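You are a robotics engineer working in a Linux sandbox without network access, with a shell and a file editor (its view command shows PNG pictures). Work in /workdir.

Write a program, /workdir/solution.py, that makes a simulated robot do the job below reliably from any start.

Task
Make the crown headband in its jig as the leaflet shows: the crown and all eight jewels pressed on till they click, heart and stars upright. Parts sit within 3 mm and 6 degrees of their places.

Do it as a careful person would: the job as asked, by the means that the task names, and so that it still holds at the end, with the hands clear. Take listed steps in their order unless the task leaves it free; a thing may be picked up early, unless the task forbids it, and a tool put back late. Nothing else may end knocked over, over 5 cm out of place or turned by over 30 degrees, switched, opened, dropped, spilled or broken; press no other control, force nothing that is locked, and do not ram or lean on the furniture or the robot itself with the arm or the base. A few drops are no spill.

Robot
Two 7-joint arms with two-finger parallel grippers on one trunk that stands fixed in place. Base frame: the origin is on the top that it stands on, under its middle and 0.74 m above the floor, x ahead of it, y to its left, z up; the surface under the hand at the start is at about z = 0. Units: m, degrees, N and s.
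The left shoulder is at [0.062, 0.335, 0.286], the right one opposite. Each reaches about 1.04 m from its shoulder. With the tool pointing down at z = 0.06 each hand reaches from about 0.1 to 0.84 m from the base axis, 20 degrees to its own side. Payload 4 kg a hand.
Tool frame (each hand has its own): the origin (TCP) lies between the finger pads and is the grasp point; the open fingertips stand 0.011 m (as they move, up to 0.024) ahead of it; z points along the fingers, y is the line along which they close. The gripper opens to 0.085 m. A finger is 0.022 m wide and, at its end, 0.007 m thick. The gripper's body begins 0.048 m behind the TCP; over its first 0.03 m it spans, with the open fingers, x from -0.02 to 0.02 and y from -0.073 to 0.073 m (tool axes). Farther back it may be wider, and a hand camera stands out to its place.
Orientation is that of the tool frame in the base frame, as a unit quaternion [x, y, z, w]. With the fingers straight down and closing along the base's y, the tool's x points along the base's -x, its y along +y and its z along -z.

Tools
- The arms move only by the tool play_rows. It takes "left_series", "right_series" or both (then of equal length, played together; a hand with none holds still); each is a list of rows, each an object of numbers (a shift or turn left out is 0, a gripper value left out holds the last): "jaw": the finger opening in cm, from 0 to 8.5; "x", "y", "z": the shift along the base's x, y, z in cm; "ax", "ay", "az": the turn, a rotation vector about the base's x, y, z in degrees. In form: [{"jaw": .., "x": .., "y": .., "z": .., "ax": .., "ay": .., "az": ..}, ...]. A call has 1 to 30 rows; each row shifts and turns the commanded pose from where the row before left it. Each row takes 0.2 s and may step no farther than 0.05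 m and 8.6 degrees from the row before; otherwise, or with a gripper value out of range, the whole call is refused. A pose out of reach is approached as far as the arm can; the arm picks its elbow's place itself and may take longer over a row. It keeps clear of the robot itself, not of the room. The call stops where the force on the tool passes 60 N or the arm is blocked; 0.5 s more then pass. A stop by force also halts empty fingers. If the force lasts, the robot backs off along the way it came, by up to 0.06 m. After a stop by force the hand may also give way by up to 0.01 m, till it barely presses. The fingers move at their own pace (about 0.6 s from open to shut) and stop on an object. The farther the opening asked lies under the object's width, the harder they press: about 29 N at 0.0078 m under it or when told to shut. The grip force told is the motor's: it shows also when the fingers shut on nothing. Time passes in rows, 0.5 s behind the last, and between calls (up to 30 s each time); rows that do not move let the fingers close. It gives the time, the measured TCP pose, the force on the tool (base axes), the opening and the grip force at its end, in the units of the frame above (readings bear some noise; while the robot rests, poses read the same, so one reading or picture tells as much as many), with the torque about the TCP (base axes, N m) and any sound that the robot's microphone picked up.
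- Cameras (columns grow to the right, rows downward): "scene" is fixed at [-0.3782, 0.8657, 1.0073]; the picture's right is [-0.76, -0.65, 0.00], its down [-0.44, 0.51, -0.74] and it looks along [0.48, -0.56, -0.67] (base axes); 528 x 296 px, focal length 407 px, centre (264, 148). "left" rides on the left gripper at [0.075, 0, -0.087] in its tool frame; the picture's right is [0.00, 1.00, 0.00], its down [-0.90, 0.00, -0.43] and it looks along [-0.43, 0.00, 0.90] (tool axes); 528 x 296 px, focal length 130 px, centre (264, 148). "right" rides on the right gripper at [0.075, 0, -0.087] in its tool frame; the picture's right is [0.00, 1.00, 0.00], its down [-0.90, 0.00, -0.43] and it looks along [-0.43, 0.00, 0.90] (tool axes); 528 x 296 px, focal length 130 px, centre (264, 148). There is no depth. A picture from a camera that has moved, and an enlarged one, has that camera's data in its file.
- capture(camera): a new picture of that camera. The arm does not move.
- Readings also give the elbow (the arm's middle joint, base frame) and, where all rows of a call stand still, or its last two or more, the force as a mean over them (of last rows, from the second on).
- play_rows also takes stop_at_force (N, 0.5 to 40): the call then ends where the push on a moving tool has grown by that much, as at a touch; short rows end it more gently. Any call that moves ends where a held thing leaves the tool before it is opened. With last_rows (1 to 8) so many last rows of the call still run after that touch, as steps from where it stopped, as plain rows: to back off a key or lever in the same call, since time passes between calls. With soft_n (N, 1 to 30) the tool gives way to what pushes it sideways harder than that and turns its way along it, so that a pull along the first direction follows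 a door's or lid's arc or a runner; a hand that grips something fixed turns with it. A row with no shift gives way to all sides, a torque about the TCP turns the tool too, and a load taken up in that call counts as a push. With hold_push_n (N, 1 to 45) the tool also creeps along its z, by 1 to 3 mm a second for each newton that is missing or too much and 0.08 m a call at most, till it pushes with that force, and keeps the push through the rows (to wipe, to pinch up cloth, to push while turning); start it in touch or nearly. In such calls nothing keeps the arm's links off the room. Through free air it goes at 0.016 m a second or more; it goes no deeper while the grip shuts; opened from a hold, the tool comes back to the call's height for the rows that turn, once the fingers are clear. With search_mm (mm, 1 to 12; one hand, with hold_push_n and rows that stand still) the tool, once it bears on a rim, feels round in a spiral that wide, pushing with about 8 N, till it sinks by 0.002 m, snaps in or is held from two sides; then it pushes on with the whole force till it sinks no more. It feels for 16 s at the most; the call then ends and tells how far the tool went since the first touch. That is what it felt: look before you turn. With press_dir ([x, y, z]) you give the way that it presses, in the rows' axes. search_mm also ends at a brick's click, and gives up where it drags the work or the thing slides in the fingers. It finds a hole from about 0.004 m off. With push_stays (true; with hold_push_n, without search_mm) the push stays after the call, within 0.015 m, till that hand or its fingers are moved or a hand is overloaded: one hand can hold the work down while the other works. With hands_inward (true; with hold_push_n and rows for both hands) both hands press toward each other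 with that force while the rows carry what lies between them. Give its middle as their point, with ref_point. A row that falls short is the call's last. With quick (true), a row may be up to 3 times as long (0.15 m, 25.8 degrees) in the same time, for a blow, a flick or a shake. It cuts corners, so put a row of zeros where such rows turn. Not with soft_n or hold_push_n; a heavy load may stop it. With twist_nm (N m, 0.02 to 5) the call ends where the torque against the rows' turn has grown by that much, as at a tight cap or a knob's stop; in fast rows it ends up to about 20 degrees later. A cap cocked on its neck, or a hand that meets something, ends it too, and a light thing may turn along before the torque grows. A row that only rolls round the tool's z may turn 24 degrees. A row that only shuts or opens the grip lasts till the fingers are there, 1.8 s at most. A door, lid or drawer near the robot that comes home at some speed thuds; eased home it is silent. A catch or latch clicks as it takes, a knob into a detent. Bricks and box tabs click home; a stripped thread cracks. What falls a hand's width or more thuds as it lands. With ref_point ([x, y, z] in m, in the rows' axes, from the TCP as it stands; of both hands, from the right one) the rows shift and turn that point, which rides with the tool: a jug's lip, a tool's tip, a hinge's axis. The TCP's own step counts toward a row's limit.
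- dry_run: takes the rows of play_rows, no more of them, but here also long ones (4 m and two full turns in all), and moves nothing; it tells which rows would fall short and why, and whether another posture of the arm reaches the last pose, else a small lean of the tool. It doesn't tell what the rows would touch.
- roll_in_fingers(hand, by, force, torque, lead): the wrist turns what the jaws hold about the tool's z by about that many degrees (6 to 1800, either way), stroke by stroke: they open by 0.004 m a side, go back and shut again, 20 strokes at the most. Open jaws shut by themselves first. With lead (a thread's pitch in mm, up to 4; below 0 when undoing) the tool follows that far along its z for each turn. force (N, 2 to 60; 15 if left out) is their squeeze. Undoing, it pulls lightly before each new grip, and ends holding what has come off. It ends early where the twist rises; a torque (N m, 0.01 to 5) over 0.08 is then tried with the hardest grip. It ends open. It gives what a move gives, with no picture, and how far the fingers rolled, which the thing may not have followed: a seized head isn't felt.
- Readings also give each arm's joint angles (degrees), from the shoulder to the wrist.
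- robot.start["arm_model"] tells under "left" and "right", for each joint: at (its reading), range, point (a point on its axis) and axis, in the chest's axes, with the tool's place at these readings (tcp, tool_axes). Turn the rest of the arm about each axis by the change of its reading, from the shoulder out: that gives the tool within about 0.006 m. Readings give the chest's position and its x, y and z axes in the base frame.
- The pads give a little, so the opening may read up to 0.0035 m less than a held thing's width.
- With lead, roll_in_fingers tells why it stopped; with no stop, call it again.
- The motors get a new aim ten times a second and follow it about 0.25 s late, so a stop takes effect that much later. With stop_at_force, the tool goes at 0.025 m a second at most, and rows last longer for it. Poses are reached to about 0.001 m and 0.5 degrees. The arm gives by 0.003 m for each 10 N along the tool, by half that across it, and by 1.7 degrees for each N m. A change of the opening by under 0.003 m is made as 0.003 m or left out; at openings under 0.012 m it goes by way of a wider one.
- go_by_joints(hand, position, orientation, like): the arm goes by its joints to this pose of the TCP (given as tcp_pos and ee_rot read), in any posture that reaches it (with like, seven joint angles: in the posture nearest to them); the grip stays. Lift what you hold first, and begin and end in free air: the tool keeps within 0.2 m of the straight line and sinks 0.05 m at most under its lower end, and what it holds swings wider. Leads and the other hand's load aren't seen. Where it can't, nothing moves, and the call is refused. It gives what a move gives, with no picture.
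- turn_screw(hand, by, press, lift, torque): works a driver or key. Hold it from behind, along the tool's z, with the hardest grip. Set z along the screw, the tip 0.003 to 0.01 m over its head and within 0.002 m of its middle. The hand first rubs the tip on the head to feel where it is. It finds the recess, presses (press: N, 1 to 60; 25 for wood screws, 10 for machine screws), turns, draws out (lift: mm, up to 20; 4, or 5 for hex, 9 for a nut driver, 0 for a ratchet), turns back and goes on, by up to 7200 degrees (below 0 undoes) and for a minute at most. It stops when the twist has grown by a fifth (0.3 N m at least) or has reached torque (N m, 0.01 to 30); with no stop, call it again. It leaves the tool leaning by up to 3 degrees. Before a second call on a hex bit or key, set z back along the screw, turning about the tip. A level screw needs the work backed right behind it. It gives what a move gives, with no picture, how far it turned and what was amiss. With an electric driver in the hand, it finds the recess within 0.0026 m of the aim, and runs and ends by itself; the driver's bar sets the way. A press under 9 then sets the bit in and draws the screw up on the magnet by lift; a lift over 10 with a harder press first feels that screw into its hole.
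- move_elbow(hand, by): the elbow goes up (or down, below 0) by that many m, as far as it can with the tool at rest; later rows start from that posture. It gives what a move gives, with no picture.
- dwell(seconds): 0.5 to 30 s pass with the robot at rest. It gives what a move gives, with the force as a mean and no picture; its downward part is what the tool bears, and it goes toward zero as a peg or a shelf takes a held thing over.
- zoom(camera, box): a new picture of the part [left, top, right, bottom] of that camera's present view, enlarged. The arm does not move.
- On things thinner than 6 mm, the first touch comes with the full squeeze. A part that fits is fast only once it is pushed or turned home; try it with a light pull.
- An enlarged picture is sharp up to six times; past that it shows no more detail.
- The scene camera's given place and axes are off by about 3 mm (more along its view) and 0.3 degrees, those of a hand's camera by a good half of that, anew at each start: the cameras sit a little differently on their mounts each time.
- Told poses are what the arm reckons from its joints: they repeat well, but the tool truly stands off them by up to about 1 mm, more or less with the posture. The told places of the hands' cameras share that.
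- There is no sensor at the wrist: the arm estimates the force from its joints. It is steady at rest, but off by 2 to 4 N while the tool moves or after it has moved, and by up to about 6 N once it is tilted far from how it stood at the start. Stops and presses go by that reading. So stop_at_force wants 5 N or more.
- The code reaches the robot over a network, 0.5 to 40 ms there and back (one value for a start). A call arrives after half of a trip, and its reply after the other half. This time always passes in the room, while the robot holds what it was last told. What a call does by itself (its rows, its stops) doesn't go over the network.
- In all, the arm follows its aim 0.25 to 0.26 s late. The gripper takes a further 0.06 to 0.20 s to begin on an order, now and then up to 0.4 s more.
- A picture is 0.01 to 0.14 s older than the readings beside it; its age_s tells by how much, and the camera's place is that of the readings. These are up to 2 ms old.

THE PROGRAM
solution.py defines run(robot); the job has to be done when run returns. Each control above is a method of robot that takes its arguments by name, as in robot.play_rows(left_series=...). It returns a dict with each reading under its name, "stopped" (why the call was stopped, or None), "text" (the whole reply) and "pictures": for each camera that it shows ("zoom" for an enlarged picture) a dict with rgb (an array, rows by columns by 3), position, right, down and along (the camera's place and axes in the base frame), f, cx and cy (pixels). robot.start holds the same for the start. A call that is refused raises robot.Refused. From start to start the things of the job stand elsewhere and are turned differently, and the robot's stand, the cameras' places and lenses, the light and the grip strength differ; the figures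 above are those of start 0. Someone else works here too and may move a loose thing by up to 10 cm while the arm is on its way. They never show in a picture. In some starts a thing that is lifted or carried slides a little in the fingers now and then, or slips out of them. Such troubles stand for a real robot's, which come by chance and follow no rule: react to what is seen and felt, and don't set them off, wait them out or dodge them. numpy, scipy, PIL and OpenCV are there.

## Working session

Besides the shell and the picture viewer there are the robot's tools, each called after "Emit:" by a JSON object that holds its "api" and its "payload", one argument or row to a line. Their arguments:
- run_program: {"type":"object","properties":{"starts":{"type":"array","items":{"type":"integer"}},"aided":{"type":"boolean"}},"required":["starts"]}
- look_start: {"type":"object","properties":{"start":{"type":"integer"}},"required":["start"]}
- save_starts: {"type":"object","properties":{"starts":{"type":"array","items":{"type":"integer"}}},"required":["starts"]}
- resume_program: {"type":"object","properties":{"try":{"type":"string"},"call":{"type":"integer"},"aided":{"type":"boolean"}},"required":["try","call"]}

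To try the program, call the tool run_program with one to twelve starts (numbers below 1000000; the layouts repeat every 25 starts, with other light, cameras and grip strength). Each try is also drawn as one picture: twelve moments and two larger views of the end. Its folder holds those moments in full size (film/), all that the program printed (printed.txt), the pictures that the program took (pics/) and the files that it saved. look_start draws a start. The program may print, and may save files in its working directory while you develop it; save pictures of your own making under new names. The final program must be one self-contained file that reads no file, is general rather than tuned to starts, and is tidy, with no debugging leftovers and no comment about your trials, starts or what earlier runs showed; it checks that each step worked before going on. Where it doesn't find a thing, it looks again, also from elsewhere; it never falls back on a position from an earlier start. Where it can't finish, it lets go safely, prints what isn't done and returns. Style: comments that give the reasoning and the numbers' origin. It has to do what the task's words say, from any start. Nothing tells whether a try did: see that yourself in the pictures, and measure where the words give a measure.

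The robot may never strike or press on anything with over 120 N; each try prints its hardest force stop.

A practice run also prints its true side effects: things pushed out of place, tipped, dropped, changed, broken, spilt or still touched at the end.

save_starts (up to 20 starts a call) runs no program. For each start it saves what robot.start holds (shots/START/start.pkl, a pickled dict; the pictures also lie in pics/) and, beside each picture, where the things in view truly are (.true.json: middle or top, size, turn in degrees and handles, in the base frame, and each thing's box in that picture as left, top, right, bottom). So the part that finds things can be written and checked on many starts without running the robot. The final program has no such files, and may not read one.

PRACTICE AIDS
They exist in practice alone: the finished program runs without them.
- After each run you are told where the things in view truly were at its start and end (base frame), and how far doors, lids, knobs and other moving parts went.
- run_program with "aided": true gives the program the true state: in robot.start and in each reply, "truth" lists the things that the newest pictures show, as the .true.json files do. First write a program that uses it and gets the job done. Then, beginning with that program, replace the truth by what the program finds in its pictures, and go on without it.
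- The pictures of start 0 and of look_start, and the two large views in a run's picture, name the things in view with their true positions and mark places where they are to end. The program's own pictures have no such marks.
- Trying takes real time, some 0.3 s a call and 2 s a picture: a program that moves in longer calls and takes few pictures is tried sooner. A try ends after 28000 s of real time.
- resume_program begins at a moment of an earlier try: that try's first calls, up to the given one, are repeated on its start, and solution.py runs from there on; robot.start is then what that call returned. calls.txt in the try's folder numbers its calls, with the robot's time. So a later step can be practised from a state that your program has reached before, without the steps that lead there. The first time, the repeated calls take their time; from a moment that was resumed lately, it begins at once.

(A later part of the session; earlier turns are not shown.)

```bash
cd /workdir && cat src/p1_head.py src/p2_parts.py src/p4_arm.py
```

```text
"""Make the crown headband in its jig: the crown first, then the heart, the stars and the round jewels.

The hand cameras are calibrated on their own finger pads. Each part is found by its colour and
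then measured by fitting its known outline to the edges in enlarged pictures: where it lies, how
it sits in the fingers, and where it has to go. A part counts as done when it has clicked and is
seen in its place. Lengths are in metres and angles in degrees unless a name says otherwise.
"""
from itertools import product

import cv2
import numpy as np
from scipy import ndimage
from scipy.optimize import least_squares
from scipy.spatial.transform import Rotation

MM = 0.001


# ---------------------------------------------------------------------------------------------
# Poses, as 4 x 4 matrices
# ---------------------------------------------------------------------------------------------

def pose(position=(0, 0, 0), rotation=np.eye(3)):
    T = np.eye(4)
    T[:3, :3], T[:3, 3] = rotation, position
    return T


def shift(x=0.0, y=0.0, z=0.0):
    return pose((x, y, z))


def turn(axis, degrees):
    return pose(rotation=Rotation.from_euler(axis, degrees, degrees=True).as_matrix())


def nudge(step):
    """The pose for three shifts and a rotation vector in radians."""
    return pose(step[:3], Rotation.from_rotvec(step[3:]).as_matrix())


def inv(T):
    return np.linalg.inv(T)


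def apply(T, points):
    return np.asarray(points, float) @ T[:3, :3].T + T[:3, 3]


def unit(v):
    return v / np.linalg.norm(v, axis=-1, keepdims=True)


def wrap(angle, period=360.0):
    return (angle + period / 2) % period - period / 2


def yaw_of(T):
    return np.degrees(np.arctan2(T[1, 0], T[0, 0]))


def tilt_of(T):
    return np.degrees(np.arccos(np.clip(T[2, 2], -1, 1)))


def turn_between(A, B):
    """Rotation vector in degrees and base axes that takes A's orientation to B's."""
    return Rotation.from_matrix(B[:3, :3] @ A[:3, :3].T).as_rotvec(degrees=True)


def flat(x, y, z, yaw):
    return shift(x, y, z) @ turn('z', yaw)


def raised(T, by):
    return shift(z=by) @ T


def distance(A, B):
    return np.linalg.norm(A[:3, 3] - B[:3, 3])


def angle(A, B):
    return np.linalg.norm(turn_between(A, B))


# The fingers straight down, closing along y, with the camera on the -x side.
DOWN = turn('y', 180)

# ---------------------------------------------------------------------------------------------
# The parts' shapes, measured in rectified close-ups. In each part's frame y points to its top
# as the leaflet draws it, z out of its face, and the outline lies in z = 0.
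# ---------------------------------------------------------------------------------------------

class Outline:
    """Points along edges, each with the edge's direction and the direction out of the shape."""

    def __init__(self, points, along, outward):
        self.points, self.along, self.outward = (np.array(a, float) for a in (points, along, outward))

    @classmethod
    def of_polygon(cls, corners, spacing, margin):
        """Corners in mm, anticlockwise; a margin is left at each corner, where edges blur together."""
        points, along = [], []
        for a, b in zip(corners, np.roll(corners, -1, axis=0)):
            length = np.linalg.norm(b - a)
            count = max(1, round((length - 2 * margin) / spacing))
            for s in margin + (np.arange(count) + 0.5) / count * (length - 2 * margin):
                points.append([*(a + (b - a) * s / length), 0])
                along.append([*((b - a) / length), 0])
        return cls(np.array(points) * MM, along, np.cross(along, [0, 0, 1]))

    def where(self, keep):
        return Outline(self.points[keep], self.along[keep], self.outward[keep])

    def hollow(self):
        return Outline(self.points, self.along, -self.outward)

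    def __add__(self, other):
        return Outline(np.r_[self.points, other.points], np.r_[self.along, other.along],
                       np.r_[self.outward, other.outward])


def mirrored(right_half):
    """The polygon that is symmetric about x = 0, from its right half listed bottom to top."""
    return np.array(right_half + [(-x, y) for x, y in right_half[::-1] if x], float)


def ring(radii, count, centre=(0, 0)):
    """A regular polygon with a corner at the top; with two radii, a star."""
    a = np.radians(90 + 360 * np.arange(count) / count)
    return np.resize(radii, count)[:, None] * np.c_[np.cos(a), np.sin(a)] + centre


# The crown: a plate with five spikes, each ending in a disc. Its frame lies in the top face.
DISCS = [(-60.0, 5.8), (-32.0, 23.8), (0.0, 37.0), (32.0, 23.8), (60.0, 5.8)]
DISC_RADIUS = 8.85
CROWN_ARC_Y = -28.5
CROWN_BODY = mirrored([(10.0, CROWN_ARC_Y), (26.6, -33.2), (41.1, -42.3), DISCS[4], (40.2, -3.8),
                       DISCS[3], (15.0, 9.5), DISCS[2]])
CROWN_POLYGONS = [CROWN_BODY] + [ring(DISC_RADIUS, 24, c) for c in DISCS]
CROWN_THICK, PEGS = 7.0 * MM, 7.0 * MM


def crown_outline():
    body = Outline.of_polygon(CROWN_BODY, 1.6, 1.5)
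    from_discs = np.linalg.norm(body.points[:, None, :2] / MM - DISCS, axis=2).min(axis=1)
    outline = body.where(from_discs > DISC_RADIUS + 1.5)
    for corners in CROWN_POLYGONS[1:]:
        disc = Outline.of_polygon(corners, 3, 0)
        depth = [cv2.pointPolygonTest(CROWN_BODY.astype(np.float32), tuple(p[:2] / MM), True) for p in disc.points]
        outline += disc.where(np.array(depth) < -1.5)
    return outline


CROWN_OUTLINE = crown_outline()

# The band's tab. Its frame lies in the top face, midway between the two holes.
TAB_Z = 20.0 * MM
HOLE_X = 15.0
TAB_CORNERS = mirrored([(24.0, -8.0), (24.0, 7.0)])
HOLES = [ring(3.05, 16, (x, 0)) for x in (-HOLE_X, HOLE_X)]
BAND = mirrored([(0, -11.5), (16, -14), (31, -22), (45, -37), (54, -57), (56, -78), (52, -100), (41, -123),
                 (44, -125), (55, -102), (60, -78), (57.5, -56), (48, -35), (33, -19), (17, -10.5), (0, -8)])


def tab_outline():
    rim = Outline.of_polygon(TAB_CORNERS, 1.0, 1.5)
    outline = rim.where(rim.outward[:, 1] > -0.5)  # the lower side runs into the band
    for corners in HOLES:
        outline += Outline.of_polygon(corners, 2, 0).hollow()
    return outline


TAB_OUTLINE = tab_outline()
BAND_HUE = 338
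# Where the crown's frame lies when its pegs are home in the holes.
CROWN_SEAT = shift(y=18.0 * MM, z=7.5 * MM)

# A jewel is a faceted stone on an upright silver setting. Its frame lies over the socket,
# level with the stone's rim; the polygons are that rim.
SETTING = 8.3 * MM
STONE = 3.7 * MM
TRAY_Z = 4.0 * MM
PAD_WIDTH, PAD_THICK = 22.0 * MM, 8.0 * MM

class Grip:
    """The pads laid against a shape: they close along its y turned by angle, across mm to the side."""

    def __init__(self, polygons, angle, across=0.0, cost=0.0):
        edge = np.concatenate([Outline.of_polygon(p, 0.2, 0).points for p in polygons])
        x, y, _ = apply(turn('z', -angle), edge).T
        y = y[np.abs(x - across * MM) < PAD_WIDTH / 2]
        self.width, self.cost = np.ptp(y), cost
        self.frame = turn('z', angle) @ shift(across * MM, y.min() + self.width / 2)


class Kind:
    """A kind of part. Its sides go down by thick; rest_z is its frame's usual height at the start."""

    def __init__(self, name, hue, polygons, outline, symmetry, thick, rest_z, grips):
        self.name, self.hue, self.polygons, self.outline = name, hue, polygons, outline
        self.symmetry, self.thick, self.rest_z = symmetry, thick, rest_z
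        self.grips = [Grip(polygons, *grip) for grip in grips]
        self.radius = np.linalg.norm(outline.points, axis=1).max()


def jewel(name, hue, corners, symmetry, grips):
    return Kind(name, hue, [corners], Outline.of_polygon(corners, 0.6, 0.7), symmetry, SETTING, TRAY_Z + SETTING, grips)


# Each spike of the crown stands square on a piece of its arc, which gives five grips.
CROWN = Kind('crown', None, CROWN_POLYGONS, CROWN_OUTLINE, 360, CROWN_THICK, 18 * MM,
             [(0, 0, 0), (-15.8, 25, 2), (15.8, -25, 2), (-32.1, 48, 4), (32.1, -48, 4)])
# The jewels are held point against two points, or by a flat: either way they can't turn.
HEART = jewel('red heart', 358, mirrored([(0, -11.8), (6.0, -6.8), (10.6, -1.05), (11.75, 3.75), (9.3, 8.6),
                                          (4.85, 9.4), (0, 5.6)]), 360, [(0,), (51.3, 0, 6), (-51.3, 0, 6)])
STAR = jewel('blue star', 212, ring((11.3, 6.3), 10), 72, [(0,)])
PURPLE, PINK, GREEN = (jewel(name + ' round jewel', hue, ring(7.7, 10), 36, [(18,)])
                       for name, hue in (('purple', 268), ('pink', 340), ('green', 110)))
JEWELS = [HEART, STAR, PURPLE, PINK, GREEN]

# The leaflet's steps 3, 4 and 5 in their order: which jewel goes on which stud of the crown (mm).
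STEPS = [(HEART, (0.0, -8.0)), (STAR, (-30.0, -17.1)), (STAR, (30.0, -17.1)), (PURPLE, DISCS[2]),
         (PINK, DISCS[1]), (PINK, DISCS[3]), (GREEN, DISCS[0]), (GREEN, DISCS[4])]

# The leaflet stands like an easel. Its frame lies in the middle of its front bottom edge, with y
# pointing back. It is known by where its face is coloured and where blank (mm across, mm up).
LEAFLET_HALF_WIDTH, LEAFLET_HEIGHT, LEAFLET_DEPTH, LEAFLET_SLOPE = 0.21, 0.265, 0.195, 60.0
LEAFLET_COLOURED = [(-148, 228), (-48, 214), (15, 178), (45, 175), (80, 170), (52, 203), (158, 215), (88, 258),
                    (190, 258), (-150, 75), (-40, 98), (-8, 92), (128, 87), (-140, 131)]
LEAFLET_BLANK = [(-152, 185), (-57, 168), (147, 168), (-160, 32), (-35, 42), (128, 42), (-90, 110), (35, 50),
                 (75, 70), (185, 70), (-70, 255), (30, 245), (135, 288), (60, 20), (-90, 20), (190, 20)]


# ---------------------------------------------------------------------------------------------
# The arms
# ---------------------------------------------------------------------------------------------

# Link lengths from the arm model: shoulder to elbow, elbow to wrist, wrist to TCP.
UPPER_ARM, FOREARM, WRIST_TO_TCP = 0.4208, 0.3145, 0.3095
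# The elbow's stop keeps the wrist 0.243 m from the shoulder; stretched it reaches 0.735 m.
WRIST_RANGE = (0.256, 0.715)
FULL_OPENING = 0.085
# The hand as balls in the tool frame (x, y, z, radius): fingers, knuckles, body, wrist, camera.
HAND_BALLS = np.array([(0, s * 0.045, -0.005, 0.016) for s in (-1, 1)] + [(0, s * 0.052, -0.06, 0.024) for s in (-1, 1)]
                      + [(0, 0, -z, 0.048) for z in (0.11, 0.17, 0.24, 0.31)] + [(0.08, 0, -0.10, 0.032)])


class Trouble(Exception):
    """A step has not worked."""


def tip_ahead(opening):
    """How far the fingertips stand ahead of the TCP. They swing on 57 mm links, from 10.4 mm when open."""
    return np.sqrt(0.05715 ** 2 - (opening / 2 - 0.0052) ** 2) - 0.0329


class Arm:
    """One arm with its gripper and camera."""

    def __init__(self, robot, side):
        self.robot, self.side = robot, side
        model = robot.start['arm_model'][side]
        self.chest = pose(robot.start['chest position'], np.array(robot.start['chest axes']).T)
        self.axes, self.points = unit(np.array(model['axis'], float)), np.array(model['point'], float)
        self.model_joints = np.array(model['at'])
        self.model_tool = pose(model['tcp'], np.array(model['tool_axes']).T)
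        self.shoulder = apply(self.chest, (*self.points[0, :2], self.points[1, 2]))
        # Stretched upward, the joints turn about z and y alternately; the two arms differ in sign.
        links = self.links(np.zeros(7))
        self.signs = np.sign([(T[:3, :3] @ axis).sum() for T, axis in zip(links, self.axes)])
        self.mount, self.gains, self.focal = CAMERA, np.ones(3, np.float32), robot.start['pictures'][side]['f']
        self.read(robot.start)
        self.aim, self.clicked = self.tool, False

    def links(self, joints):
        T, frames = self.chest, []
        for axis, point, angle in zip(self.axes, self.points, np.radians(joints - self.model_joints)):
            T = T @ pose(point) @ nudge(np.r_[0, 0, 0, axis * angle]) @ pose(-point)
            frames.append(T)
        return frames

    def tool_at(self, joints):
        return self.links(joints)[-1] @ self.model_tool

    def joints_for(self, T):
        """Joint angles with the elbow straight up, or None where T is out of reach or near a stop."""
        wrist = apply(T, (0, 0, -WRIST_TO_TCP)) - self.shoulder
        far = np.linalg.norm(wrist)
        if not WRIST_RANGE[0] < far < WRIST_RANGE[1]:
            return None
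        swing = np.degrees(np.arctan2(wrist[1], wrist[0]))
        lift = np.degrees(np.arccos(wrist[2] / far)
                          - np.arccos((UPPER_ARM ** 2 + far ** 2 - FOREARM ** 2) / (2 * UPPER_ARM * far)))
        bend = np.degrees(np.arccos((far ** 2 - UPPER_ARM ** 2 - FOREARM ** 2) / (2 * UPPER_ARM * FOREARM)))
        rest = inv(turn('z', swing) @ turn('y', lift + bend)) @ T @ turn('z', 180)
        twist, tip, roll = Rotation.from_matrix(rest[:3, :3]).as_euler('ZYZ', degrees=True)
        if abs(roll) > 160 or abs(twist) > 80 or not 10 < tip < 110:
            return None
        return self.signs * [swing, lift, 0, bend, twist, tip, roll]

    def body(self, T, joints, hand=HAND_BALLS):
        """The arm as balls in the base frame, with its tool at T. The links are 9 cm thick."""
        swing, lift = (self.signs * joints)[:2]
        elbow = self.shoulder + apply(turn('z', swing) @ turn('y', lift), (0, 0, UPPER_ARM))
        links = np.r_[np.linspace(self.shoulder, elbow, 8)[3:], np.linspace(elbow, apply(T, (0, 0, -WRIST_TO_TCP)), 7)[1:-1]]
        return np.r_[np.c_[links, np.full(len(links), 0.045)], np.c_[apply(T, hand[:, :3]), hand[:, 3]]]

    def lifted(self, T, height):
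        """T raised to this height, or as near to it as the arm reaches."""
        for rise in np.arange(height - T[2, 3], 0.005, -0.015):
            if self.joints_for(raised(T, rise)) is not None:
                return raised(T, rise)
        return T

    def read(self, reply):
        self.reply = reply
        self.tool = pose(reply[self.side + '_tcp_pos'], Rotation.from_quat(reply[self.side + '_ee_rot']).as_matrix())
        self.opening = reply[self.side + '_width']
        self.force = np.array(reply[self.side + '_ft_force'])
        self.joints = np.array(reply[self.side + '_joint angles'])

    def play(self, rows, **options):
        """Play rows; True if they ran to their end. A stop leaves the commanded pose where the tool is."""
        self.read(self.robot.play_rows(**{self.side + '_series': rows}, **options))
        self.clicked |= any(sound in self.reply['text'] for sound in ('snap', 'click'))
        if self.reply['stopped']:
            self.aim = self.tool
        return not self.reply['stopped']

    def move(self, goal, step=0.02, opening=None, **options):
        """Go straight to goal in rows of this length, and let the arm settle there."""
        way, rotation = goal[:3, 3] - self.aim[:3, 3], turn_between(self.aim, goal)
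        count = int(np.clip(np.ceil(max(np.linalg.norm(way) / step, np.linalg.norm(rotation) / 5)), 1, 29))
        row = dict(zip(('x', 'y', 'z', 'ax', 'ay', 'az'), (np.r_[100 * way, rotation] / count).tolist()))
        if opening is not None:
            row['jaw'] = 100 * float(opening)
        self.aim = goal
        return self.play([row] * count + [{'z': 0.0}], **options)

    def grip(self, opening):
        return self.play([{'jaw': 100 * float(opening)}, {'z': 0.0}, {'z': 0.0}])

    def swing_to(self, goal):
        """Go by the joints. Long turns in rows would let the elbow drift down toward the table."""
        self.read(self.robot.go_by_joints(
            hand=self.side, position=goal[:3, 3].tolist(), like=self.joints_for(goal).tolist(),
            orientation=Rotation.from_matrix(goal[:3, :3]).as_quat().tolist()))
        self.aim = goal
        return self.play([{'z': 0.0}]) and np.linalg.norm(self.tool[:3, 3] - goal[:3, 3]) < 5 * MM

    def view_of(self, picture):
        # The told camera axes give the tool's orientation to more digits than its quaternion does.
        tool = pose(self.tool[:3, 3], (told_frame(picture) @ inv(CAMERA))[:3, :3])
        return View(picture, tool @ self.mount, self.gains, tool, self.opening)

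    def look_around(self):
        picture = self.robot.capture(camera=self.side)['pictures'][self.side]
        self.gains = white_balance(picture['rgb'])
        return self.view_of(picture)

    def zoom(self, middle, factor):
        half = np.array([WIDTH, HEIGHT]) / (2 * factor)
        middle = np.clip(middle, half, (WIDTH, HEIGHT) - half)
        box = np.r_[middle - half, middle + half].clip(0, (WIDTH, HEIGHT) * 2)
        return self.robot.zoom(camera=self.side, box=box.tolist())['pictures']['zoom']

    def look_at(self, T, half_x, half_y):
        """The largest picture of a rectangle about frame T; beyond six times it would gain nothing."""
        p = apply(inv(self.tool @ self.mount) @ T, [(i * half_x, j * half_y, 0) for i in (-1, 1) for j in (-1, 1)])
        uv = self.focal * p[:, :2] / np.maximum(p[:, 2:], 0.01) + (WIDTH / 2, HEIGHT / 2)
        factor = np.clip(((WIDTH, HEIGHT) / (np.ptp(uv, axis=0) + 4)).min(), 1, 6)
        return self.view_of(self.zoom((uv.min(axis=0) + uv.max(axis=0)) / 2, factor))

    def calibrate(self):
        """Measure the camera's mount on the open fingers, which lie just under the picture's middle."""
        mount, quality = calibrate_mount(self.zoom((WIDTH / 2, HEIGHT / 2 + 51), 3), self.opening)
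        if quality > 0.6:
            self.mount = mount
        return quality > 0.6


def gap_between(some, others):
    """The narrowest gap between two sets of balls."""
    return (np.linalg.norm(some[:, None, :3] - others[:, :3], axis=2) - some[:, 3:] - others[:, 3]).min()


class Room:
    """What the arms have to keep clear of: the leaflet, the walls, the camera pole and their own bases."""

    # The jig stands square on a bench in a corner. Pictures put the walls this far right of its tab and behind it.
    WALLS = np.array([0.66, 0.42])

    def __init__(self, tab, leaflet, arms):
        self.to_tab, self.to_leaflet = inv(tab), inv(leaflet)
        # Upright cylinders (x, y, radius, height): the pole's foot, the pole, the two bases.
        self.posts = np.array([(0, 0, 0.065, 0.10), (0, 0, 0.025, 1.0)]
                              + [(*arm.shoulder[:2], 0.05, 0.33) for arm in arms])

    def clearance(self, balls):
        centres = balls[:, :3]
        x, y, z = apply(self.to_leaflet, centres).T
        slope = np.radians(LEAFLET_SLOPE)
        leaflet = np.max([z * np.cos(slope) - y * np.sin(slope), np.abs(x) - LEAFLET_HALF_WIDTH,
                          z - LEAFLET_HEIGHT, y - LEAFLET_DEPTH], axis=0)
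        posts = np.maximum(np.linalg.norm(centres[:, None, :2] - self.posts[:, :2], axis=2) - self.posts[:, 2],
                           centres[:, 2:] - self.posts[:, 3])
        walls = self.WALLS - apply(self.to_tab, centres)[:, :2]
        return (np.c_[leaflet, posts, walls].min(axis=1) - balls[:, 3]).min()
```

```bash
cd /workdir && cat src/p3_vision.py; cat my/dbg.py; cat my/t9.py; cat my/sum.py; ls; ls runs 2>/dev/null | tail
```

```text
# ---------------------------------------------------------------------------------------------
# Pictures
# ---------------------------------------------------------------------------------------------

WIDTH, HEIGHT = 528, 296
# The hand camera's nominal frame (right, down, along) in the tool frame.
CAMERA = pose((0.075, 0, -0.087), unit(np.array([[0, 1, 0], [-0.903, 0, -0.43], [-0.43, 0, 0.903]])).T)


def told_frame(picture):
    u, _, v = np.linalg.svd(np.c_[picture['right'], picture['down'], picture['along']])
    return pose(picture['position'], u @ v)


def white_balance(rgb):
    """Gains that make the table and walls grey; they fill most of a wide picture."""
    pixels = rgb.reshape(-1, 3).astype(np.float32)
    top = pixels.max(axis=1)
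    plain = (top > 60) & (top < 245) & (top - pixels.min(axis=1) < 0.25 * top)
    if plain.sum() < 500:
        return np.ones(3, np.float32)
    return 1 / np.median(pixels[plain] / pixels[plain].mean(axis=1, keepdims=True), axis=0)


def ramp(x, zero, one):
    return np.clip((x - zero) / (one - zero), 0, 1)


class View:
    """A picture and the frame of its camera. For a hand camera, also the tool's pose and opening."""

    def __init__(self, picture, frame, gains, tool=None, opening=None):
        self.frame, self.tool, self.opening = frame, tool, opening
        self.f, self.centre = picture['f'], np.array([picture['cx'], picture['cy']])
        self.rgb = picture['rgb'].astype(np.float32) * gains
        self.glare = ramp(picture['rgb'][..., :2].min(axis=2).astype(np.float32), 225, 245)
        self.hue, saturation, self.value = cv2.split(cv2.cvtColor(cv2.GaussianBlur(self.rgb, (0, 0), 0.7),
                                                                  cv2.COLOR_RGB2HSV))
        # Near black, grain alone would give a strong colour.
        self.saturation = saturation * self.value / (self.value + 8)

    @property
    def eye(self):
        return self.frame[:3, 3]

    def project(self, points):
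        p = (np.asarray(points) - self.eye) @ self.frame[:3, :3]
        return self.centre + self.f * p[..., :2] / np.maximum(p[..., 2:], 1e-3)

    def inside(self, uv, border=2):
        return ((uv > border) & (uv < np.array(self.rgb.shape[1::-1]) - border)).all(axis=-1)

    def sample(self, image, uv, border=cv2.BORDER_CONSTANT):
        uv = (uv - 0.5).astype(np.float32)  # a pixel's middle lies at +0.5
        return cv2.remap(image, uv[..., 0], uv[..., 1], cv2.INTER_LINEAR, borderMode=border)

    def colour(self, hue, spread=16):
        """0 to 1: how far each pixel has this clear hue. The greys and the wood have none."""
        return ramp(np.abs(wrap(self.hue - hue)), spread + 8, spread - 4) * ramp(self.saturation, 0.18, 0.38)

    def wood(self):
        return ramp(np.abs(self.hue - 32), 22, 12) * ramp(self.saturation, 0.18, 0.3)

    def gold(self):
        """Gold has the wood's hue but twice its saturation; where it mirrors a lamp it burns out."""
        deep = ramp(np.abs(self.hue - 42), 26, 16) * ramp(self.saturation, 0.52, 0.66)
        burnt = self.glare * (0.6 + 0.4 * ramp(self.saturation, 0.1, 0.25))
        return np.maximum(deep, burnt).astype(np.float32)


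# ---------------------------------------------------------------------------------------------
# Finding things roughly
# ---------------------------------------------------------------------------------------------

def plan_grid(plane, half, step):
    """Points on a square in a frame's xy plane; columns run along its x and rows along its y."""
    ticks = np.arange(-round(half / step), round(half / step) + 1) * step
    x, y = np.meshgrid(ticks, ticks)
    return apply(plane, np.dstack([x, y, 0 * x]))


def stencil(polygons, yaw, step, rim):
    """A kernel that gives the mean inside the shape less the mean in a rim around it."""
    reach = int((max(np.linalg.norm(p, axis=1).max() for p in polygons) * MM + rim) / step) + 2
    fine = np.zeros((3 * (2 * reach + 1),) * 2, np.uint8)
    for p in polygons:
        corners = (p @ turn('z', yaw)[:2, :2].T * MM / step + reach) * 3 + 1
        cv2.fillPoly(fine, [np.round(corners * 16).astype(np.int32)], 1, shift=4)
    around = (fine == 0) & (cv2.distanceTransform(1 - fine, cv2.DIST_L2, 3) < 3 * rim / step)
    kernel = fine / fine.sum() - around / around.sum()
    return cv2.resize(kernel.astype(np.float32), None, fx=1 / 3, fy=1 / 3, interpolation=cv2.INTER_AREA) * 9


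def match_shape(plan, plane, step, polygons, yaws, rim, count=1, apart=0.015):
    """The best places of a shape in a map sampled on plan_grid: a list of (score, pose)."""
    scores = np.array([cv2.filter2D(plan, -1, stencil(polygons, yaw, step, rim), borderType=cv2.BORDER_CONSTANT)
                       for yaw in yaws])
    best, middle, found = scores.max(axis=0), len(plan) // 2, []
    for _ in range(count):
        row, col = np.unravel_index(best.argmax(), best.shape)
        yaw = yaws[scores[:, row, col].argmax()]
        found.append((float(best[row, col]), plane @ flat((col - middle) * step, (row - middle) * step, 0, yaw)))
        cv2.circle(best, (int(col), int(row)), int(apart / step), -1, -1)
    return found


def on_leaflet(spots):
    return apply(turn('x', LEAFLET_SLOPE), np.c_[np.array(spots) * MM, np.zeros(len(spots))])


def find_tab(views):
    """The tab's pose, roughly, or None. The leaflet draws the band too, but only the real one lies on wood."""
    plane, step = shift(0.3, 0, TAB_Z), 3 * MM
    grid, plan = plan_grid(plane, 0.55, step), 0
    for view in views:
        uv = view.project(grid)
        wood = cv2.GaussianBlur(view.sample(view.wood(), uv), (0, 0), 0.015 / step)
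        plan = plan + view.sample(view.colour(BAND_HUE), uv) * ramp(wood, 0.15, 0.45) / len(views)
    (score, tab), (rival, _) = match_shape(plan, plane, step, [BAND, TAB_CORNERS], np.arange(0, 360, 6), 6 * MM, 2, 0.1)
    return tab if score > max(0.12, 1.6 * rival) else None


def find_leaflet(views, tab):
    """The leaflet's pose, or None: where its coloured spots fall on colour and its blank ones on white.

    It stands behind the jig and faces it.
    """
    spots = on_leaflet(LEAFLET_COLOURED + LEAFLET_BLANK)
    count, ground = len(LEAFLET_COLOURED), tab @ shift(z=-TAB_Z)
    maps = [(ndimage.gaussian_filter(ramp(v.saturation, 0.12, 0.35), 2),
             ndimage.gaussian_filter(ramp(v.saturation, 0.3, 0.12) * ramp(v.value, 60, 130), 2)) for v in views]

    def search(xs, ys, yaws):
        places = np.array([(x, y, 0) for x in xs for y in ys])
        results = []
        for yaw in yaws:
            points = apply(ground, places[:, None] + apply(turn('z', yaw), spots))
            normal = (ground @ turn('z', yaw) @ turn('x', LEAFLET_SLOPE))[:3, 2]
            score = 0
            for view, (coloured, blank) in zip(views, maps):
                uv = view.project(points)
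                facing = ramp(unit(view.eye - points.mean(axis=1)) @ normal, 0.15, 0.4)
                score = score + facing * (view.sample(coloured, uv[:, :count]).mean(axis=1)
                                          * view.sample(blank, uv[:, count:]).mean(axis=1))
            results.append((score.max(), *places[score.argmax(), :2], yaw))
        return max(results)

    _, x, y, yaw = search(np.arange(-0.25, 0.25, 0.007), np.arange(0.05, 0.3, 0.007), np.arange(-36, 37, 3))
    around = np.linspace(-0.008, 0.008, 9)
    score, x, y, yaw = search(x + around, y + around, yaw + np.arange(-3, 4))
    return ground @ flat(x, y, 0, yaw) if score > 0.25 else None


def leaflet_face(leaflet):
    """Many points, because a part of the leaflet may lie behind a camera."""
    top = LEAFLET_HEIGHT / np.tan(np.radians(LEAFLET_SLOPE))
    return apply(leaflet, [(x * LEAFLET_HALF_WIDTH, s * top, s * LEAFLET_HEIGHT)
                           for x in np.linspace(-1, 1, 15) for s in np.linspace(0, 1, 12)])


def hull_of(kind, T):
    """Points a little outside a part at T."""
    return np.concatenate([apply(T, kind.outline.points[::3] + 3 * MM * kind.outline.outward[::3] + (0, 0, z))
                           for z in (-kind.thick, STONE)])


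def without(view, solids):
    """A picture mask that leaves out these convex solids, each given by points."""
    mask = np.ones(view.value.shape, np.float32)
    for points in solids:
        points = points[(points - view.eye) @ view.frame[:3, 2] > 0.02]
        if len(points) > 2:
            cv2.fillConvexPoly(mask, cv2.convexHull(view.project(points).clip(-5000, 5000).astype(np.int32)), 0)
    return mask


def search_views(views, ignored, feature, plane, half, step, polygons, yaws, rim, count=1):
    """match_shape in each of the views, without the ignored solids; the best (score, pose) come first."""
    grid, found = plan_grid(plane, half, step), []
    for view in views:
        plan = view.sample(feature(view).astype(np.float32) * without(view, ignored), view.project(grid))
        found += match_shape(plan, plane, step, polygons, yaws, rim, count)
    return sorted(found, key=lambda f: -f[0])


# ---------------------------------------------------------------------------------------------
# Measuring things by their edges
# ---------------------------------------------------------------------------------------------

def find_edges(view, T, outline, reach, strength):
    """Look across each edge point of the outline at pose T, up to reach pixels to either side.

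    strength turns colour profiles (inside to outside) into edge strengths. Returns the edge's
    place in the picture, the outward direction there, and whether an edge was found.
    """
    points = apply(T, outline.points)
    uv = view.project(points)
    along = unit(view.project(points + 1e-4 * outline.along @ T[:3, :3].T) - uv)
    across = np.c_[along[:, 1], -along[:, 0]]
    outward = view.project(points + 1e-4 * outline.outward @ T[:3, :3].T) - uv
    across *= np.sign((outward * across).sum(axis=1))[:, None]
    step, pad = 0.25, 10
    offsets = np.arange(-round(reach / step) - pad, round(reach / step) + pad + 1) * step
    line = uv[:, None] + offsets[:, None] * across[:, None]
    profile = sum(view.sample(view.rgb, line + side * along[:, None], cv2.BORDER_REPLICATE) for side in (-1, 0, 1)) / 3
    s = strength(profile)
    peak = s[:, pad:-pad].argmax(axis=1) + pad
    before, top, after = (s[np.arange(len(s)), peak + k] for k in (-1, 0, 1))
    offset = offsets[peak] + step * 0.5 * (before - after) / np.minimum(before - 2 * top + after, -1e-6)
    # 1.5 grey levels a pixel is about the most that grain alone gives after this smoothing.
    found = (top >= before) & (top >= after) & (top > 1.5) & view.inside(uv, 3)
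    return uv + np.where(found, offset, 0)[:, None] * across, across, found


def slope(profile):
    """Change per pixel along profiles that are sampled four times a pixel."""
    return 4 * ndimage.gaussian_filter1d(profile, 3, axis=1, order=1)


def any_edge(profile):
    return np.linalg.norm(slope(profile), axis=2)


def gold_edge(profile):
    """Where gold ends. It tells gold from wood, but lies up to two pixels toward the darker side."""
    red, blue = profile[..., 0], profile[..., 2]
    return -200 * slope((red - blue) / (red + blue + 20))


def hue_edge(hue):
    """Where a hue ends; blind to the white glints on the rims."""
    axis = cv2.cvtColor(np.float32([[[hue, 1, 1]]]), cv2.COLOR_HSV2RGB)[0, 0]
    axis = unit(axis - axis.mean())
    return lambda profile: -slope(profile @ axis)


def fit_outline(views, T, outline, stages, leeway, usable=None):
    """Move pose T till the outline lies on the edges in all views.

    stages: (reach in m, strength) from coarse to fine. leeway: how far T is expected to be off,
    in mm along and degrees about its own axes. usable(view, T): which points can be seen.
    Returns the pose and the share of the usable points that have an edge within 0.35 mm.
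    """
    scale = np.r_[np.array(leeway[:3]) * MM, np.radians(leeway[3:])]
    x = np.zeros(6)
    for reach, strength in stages:
        now, seen, total = T @ nudge(x * scale), [], 0
        for view in views:
            keep = view.inside(view.project(apply(now, outline.points)), 3)
            if usable:
                keep &= usable(view, now)
            if keep.sum() < 5:
                continue
            part = outline.where(keep)
            per_metre = view.f / max(0.02, (now[:3, 3] - view.eye) @ view.frame[:3, 2])
            uv, across, found = find_edges(view, now, part, max(1.5, reach * per_metre), strength)
            seen.append((view, part.points[found], uv[found], across[found] / per_metre))
            total += keep.sum()
        if sum(len(s[1]) for s in seen) < 12:
            return T, 0.0

        def misses(x):
            at = T @ nudge(x * scale)
            return np.concatenate([((v.project(apply(at, p)) - uv) * across).sum(axis=1) for v, p, uv, across in seen])

        # Neighbouring points err together, so all of them count as about 25 independent ones.
        noise, weight = max(0.12 * MM, reach / 5), 25 / sum(len(s[1]) for s in seen)

        def residuals(x):
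            r = misses(x) / noise
            return np.r_[np.sign(r) * np.sqrt(weight * np.log1p(r * r)), x * min(1.0, 0.12 * MM / noise) ** 0.5]

        x = least_squares(residuals, x, method='lm', max_nfev=120).x
    return T @ nudge(x * scale), float((np.abs(misses(x)) < 0.35 * MM).sum() / total)


def hidden_by_hand(view, points):
    """Which points a finger covers: the line of sight passes its 22 mm width beside the gap."""
    eye, p = apply(inv(view.tool), view.eye), apply(inv(view.tool), points)
    near, far = (eye + np.clip((x - eye[0]) / np.minimum(p[:, :1] - eye[0], -1e-6), 0, 1) * (p - eye)
                 for x in (0.012, -0.012))
    beside = np.maximum(np.abs(near[:, 1]), np.abs(far[:, 1])) > view.opening / 2 - 1 * MM
    return (p[:, 0] < 0.012) & (near[:, 2] < tip_ahead(view.opening) + 1.5 * MM) & beside


def colour_map(kind):
    return View.gold if kind is CROWN else lambda view: view.colour(kind.hue)


def match_part(view, kind, guess, spread):
    """The best (score, pose) of a part within about spread of the guess, at any turn."""
    step, rim = (2 * MM, 8 * MM) if kind is CROWN else (0.7 * MM, 3 * MM)
    plane = guess @ turn('z', -yaw_of(guess))
    plan = view.sample(colour_map(kind)(view).astype(np.float32), view.project(plan_grid(plane, kind.radius + spread, step)))
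    return match_shape(plan, plane, step, kind.polygons, np.arange(0, kind.symmetry, 6), rim)[0]


def hidden_by_jewels(view, T, points, jewels):
    """Which points of the crown at T lie behind one of its jewels, each taken as a round post."""
    eye, hidden = apply(inv(T), view.eye), np.zeros(len(points), bool)
    for kind, place in jewels:
        for height in (0.5 * SETTING, SETTING, SETTING + STONE):
            passing = points + (eye - points) * height / eye[2]
            hidden |= np.linalg.norm(passing[:, :2] - place[:2, 3], axis=1) < kind.radius + 0.7 * MM
    return hidden


def fit_part(views, kind, guess, reach, leeway, jewels=()):
    """fit_outline for a part whose edges lie within reach of the guess."""
    def usable(view, T):
        points = apply(T, kind.outline.points)
        facing = (unit(view.eye - points) * (kind.outline.outward @ T[:3, :3].T)).sum(axis=1)
        # Where the camera sees the crown's side, gold meets gold. A stone's far facets, seen at a
        # grazing angle, mirror what lies behind them. Neither edge can be trusted.
        trusted = facing < 0.07 if kind is CROWN else facing > -0.28
        return trusted & ~hidden_by_hand(view, points) & ~hidden_by_jewels(view, T, kind.outline.points, jewels)

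    reaches = [r * MM for r in (9, 6, 4, 2.5, 1.5, 1.0, 0.7, 0.7) if r * MM <= reach]
    if kind is CROWN:
        stages = [(r, gold_edge if r > 2 * MM else any_edge) for r in reaches]
    else:
        stages = [(r, hue_edge(kind.hue)) for r in reaches]
    return fit_outline(views, guess, kind.outline, stages, leeway, usable)


def pad_outline(half_gap):
    """Edges of the open finger pads as the hand's camera sees them, in the tool frame.

    They come from a joint fit to many cameras' pictures. Each edge's outward direction points
    from its darker to its lighter side: the pad is black, its flank grey, the room lighter.
    """
    edges = [((11, 2.5, 7.0), (11, 5.5, 7.0), (0, 0, 1), 5),  # the flank's tip
             ((11, 6.65, -24), (11, 6.65, 0), (0, -1, 0), 14),  # the flank's outer edge
             ((11, 1.54, -24), (11, 1.54, 5), (0, 1, 0), 14),  # the flank's inner edge
             ((11, 2.5, -26.9), (11, 6.0, -26.9), (0, 0, 1), 5),  # the flank's root
             ((-11, 0.09, -20), (-11, 0.09, 3), (-1, 0, 0), 12),  # the pad's far edge
             ((-5, 0, 10.4), (5, 0, 10.4), (0, 0, 1), 8)]  # the pad's tip
    points, along, outward = [], [], []
    for side in ([1, 1, 1], [1, -1, 1]):
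        for a, b, lighter, count in edges:
            points += list((np.linspace(a, b, count) * MM + [0, half_gap, 0]) * side)
            along += [unit(np.subtract(b, a) * side)] * count
            outward += [np.multiply(lighter, side)] * count
    return Outline(points, along, outward)


def calibrate_mount(picture, opening):
    """The camera's true frame in the tool frame, from a picture of the open fingers, and the fit's quality."""
    view, pads = View(picture, CAMERA, np.ones(3, np.float32)), pad_outline(opening / 2)
    # The mount is off by 1.5 mm or so: try shifts up to four times that for contrast across the edges.
    grey = cv2.GaussianBlur(view.rgb.mean(axis=2), (0, 0), 1)
    ticks = np.arange(-6, 6.1, 0.5) * MM
    shifts = np.array([(x, y, z) for x in ticks for y in ticks for z in ticks])
    light, dark = (view.sample(grey, view.project(shifts[:, None] + pads.points + side * 0.8 * MM * pads.outward))
                   for side in (1, -1))
    start = pose(shifts[(light - dark).clip(-15, 15).sum(axis=1).argmax()])
    stages = [(reach * MM, lambda profile: slope(profile.mean(axis=2))) for reach in (1.2, 0.8, 0.5, 0.5)]
    T, quality = fit_outline([view], start, pads, stages, (10, 10, 10, 0.6, 0.6, 0.6))
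    return inv(T) @ CAMERA, quality


# ---- debugging wrappers (not part of the final program) ----
import pickle, sys, time
np.set_printoptions(suppress=True, linewidth=200, precision=2)
NOISE = ('left_', 'right_', 'chest', 't:', 'left joints', 'right joints', 'head pan', 'hardest press', 'stops so far')
LOG = open('log.txt', 'w'); FITS = []
def P(*a): print(*a, file=LOG, flush=True)
def show(T): return f"{(T[:3,3]*1000).round(1)} yaw {yaw_of(T):.1f} tilt {min(tilt_of(T),180-tilt_of(T)):.1f}"
def diff(A, B):
    D = inv(B) @ A
    return f"{(D[:3,3]*1000).round(2)} {Rotation.from_matrix(D[:3,:3]).as_rotvec(degrees=True).round(2)}"
def slim(v): return dict(rgb=(v.rgb.clip(0, 255) + .5).astype(np.uint8), frame=v.frame, tool=v.tool, opening=v.opening, f=v.f, centre=v.centre)
_fit = fit_part
def fit_part(views, kind, guess, reach, leeway, *a):
    T, q = _fit(views, kind, guess, reach, leeway, *a); who = sys._getframe(1).f_code.co_name
    P(f'   fit#{len(FITS)} {who} {kind.name[:6]} n={len(views)} q={q:.2f} d={diff(T, guess)} | {show(T)}')
    for v in views:
        if not hasattr(v, 'slim'): v.slim = slim(v)
    FITS.append((who, kind.name, [v.slim for v in views], guess, reach, leeway, T, q))
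    return T, q
_match = match_part
def match_part(view, kind, guess, spread):
    s, T = _match(view, kind, guess, spread); P(f'   match {s:.2f} {show(T)}'); return s, T
_play = Arm.play
def play(self, rows, **o):
    ok = _play(self, rows, **o); t = self.reply['text']
    who = sys._getframe(2).f_code.co_name
    if who == 'press': P(f'      aim {self.aim[2,3]*1000:.1f} at {(self.tool[:3,3]*1000).round(1)} F {self.force} w {self.opening*1000:.1f}', 'SNAP' if 'heard' in t else '')
    extra = [l for l in t.split('\n') if not l.startswith(NOISE) and 'heard: snap' != l.strip()]
    if extra or (who != 'press' and 'heard' in t): P('   !!', who, self.reply['t'], [l[:150] for l in t.split('\n') if not l.startswith(NOISE)])
    return ok
Arm.play = play
def _wrap(name, fmt):
    f = getattr(Job, name)
    def g(self, *a, **k):
        try: r = f(self, *a, **k)
        except Exception as e:
            if name in ('pick', 'place', 'locate', 'survey', 'let_go', 'inspect'): P(' TROUBLE', name, repr(e)[:200], f"t={self.arm.reply['t']}")
            raise
        P(fmt(self, r, *a)); return r
    setattr(Job, name, g)
_wrap('survey', lambda s, r: f'survey leaflet {show(s.leaflet)} tab {show(s.tab)} mounts {[diff(a.mount, CAMERA) for a in s.arms]}')
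_wrap('locate', lambda s, r, k, *a: f'== {k.name} t={s.arm.reply["t"]} {show(r)}')
_wrap('choose', lambda s, r, *a: f'  plan {r.arm.side} across {r.kind.grips.index(r.grip)} tool {show(r.part @ r.hold)} spin {yaw_of(r.spin):.0f} gap {[round(s.room.clearance(r.arm.body(T, r.arm.joints_for(T))) * 1000) for T in (r.part @ r.hold, a[2] @ r.spin @ r.hold)]}')
_wrap('measure_tab', lambda s, r, *a: f'  tab {show(s.tab)}')
_wrap('pick', lambda s, r, *a: f'  picked w {r.arm.opening*1000:.1f}/{r.grip.width*1000:.1f} grip {r.arm.reply[r.arm.side + "_grip_force"]}')
_wrap('place', lambda s, r, *a: f'  placed t={s.arm.reply["t"]}')
_wrap('let_go', lambda s, r, *a: f'  let go')
_swing = Arm.swing_to
def swing_to(self, goal):
    go = self.robot.go_by_joints
    def spy(**k):
        r = go(**k)
        if r['stopped'] or 'heard' in r['text']: P('   !! swing', r['t'], r[self.side + '_tcp_pos'], [l[:150] for l in r['text'].split('\n') if not l.startswith(NOISE)])
        return r
    class R:
        def __getattr__(s, n): return spy if n == 'go_by_joints' else getattr(real, n)
    real, self.robot = self.robot, R()
    try: return _swing(self, goal)
    finally: self.robot = real
Arm.swing_to = swing_to
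_press = Job.press
def press(self, arm, home, *a):
    P(f'    home {(home[:3,3]*1000).round(1)} q {arm.joints}'); r = _press(self, arm, home, *a); P(f'    PRESS {r} {((arm.tool-home)[:3,3]*1000).round(1)}'); return r
Job.press = press
_run = run
def run(robot):
    try: _run(robot)
    finally: pickle.dump(FITS, open('fits.pkl', 'wb'))
import re,glob,sys,numpy as np
np.set_printoptions(suppress=True,linewidth=200,precision=1)
num=lambda s:np.array([float(x) for x in s.split()])
for d in sorted(glob.glob(f'/workdir/runs/{sys.argv[1]}*')):
    out=[]
    for l in open(d+'/log.txt'):
        if l.startswith('=='): k=l.split()[1][:3]
        if l.startswith('    home'): home=num(re.search(r'\[(.*?)\]',l)[1]); rows=[]
        if l.startswith('      aim'):
            m=re.findall(r'\[(.*?)\]',l); rows.append(np.r_[num(m[0])-home,num(m[1])[2],float(l.split()[1])-home[2],'SNAP' in l])
        if 'PRESS' in l:
            R=np.array(rows); c=[r for r in R if r[2]-r[4]>1.3 and r[4]<4]
            c=c[0] if c else R[-2]; sn=R[R[:,5]>0]
            out.append(f"{k} {np.hypot(*c[:2]):.1f}/{c[2]:.1f}/"+(f"{sn[0][2]:.1f}@{sn[0][3]:.0f}" if len(sn) else 'X'))
    print(d[-7:],' | '.join(out))
import sys,re,glob
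for d in sorted(glob.glob(f'/workdir/runs/{sys.argv[1]}_*'),key=lambda s:int(s.split('start')[1])):
    L=open(d+'/log.txt').read().split('\n'); out=[]; cur=None
    for l in L:
        if l.startswith('=='): cur=[l.split()[1][:3]]; out.append(cur); mq=1
        elif cur is None: continue
        elif l.startswith('  plan'):
            m=re.search(r'plan (\w)\w+ across (\S+).*tilt (\S+)',l); cur[1:2]=[f'{m[1]}{float(m[2]):.0f}/{float(m[3]):.0f}']
        elif 'check_hold' in l:
            m=re.search(r'd=\[(.*?)\] \[(.*?)\]',l); a=[float(x) for x in m[1].split()]; b=[float(x) for x in m[2].split()]
            if abs(abs(a[0])*.76-abs(a[2])*.65)>.6 or abs(a[1])>.6 or max(map(abs,b))>3: cur.append(f'slip{[round(x,1) for x in a]}{[round(x) for x in b]}'.replace(' ',''))
        if 'fit#' in l:
            q=float(re.search(r'q=(\S+)',l)[1])
            if q<.55: cur.append(f'q{q}@{l.split()[1][:7]}')
        if 'PRESS' in l:
            z=l.split('[')[1].strip(']').split()[2]; cur.append(('ok' if 'True' in l else 'MISS')+z)
        if 'TROUBLE' in l: cur.append('T:'+l[l.index('(')+2:][:60].split("')")[0].split('")')[0])
        if '!!' in l: cur.append('!!'+l[l.index('['):][:50])
    print(d.split('start')[1],' | '.join(' '.join(c) for c in out))
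__pycache__
build.sh
my
pics
runs
shots
solution.py
src
start0
018_start0
018_start13
018_start14
018_start17
018_start18
018_start9
019_start1
019_start14
019_start17
019_start9
```

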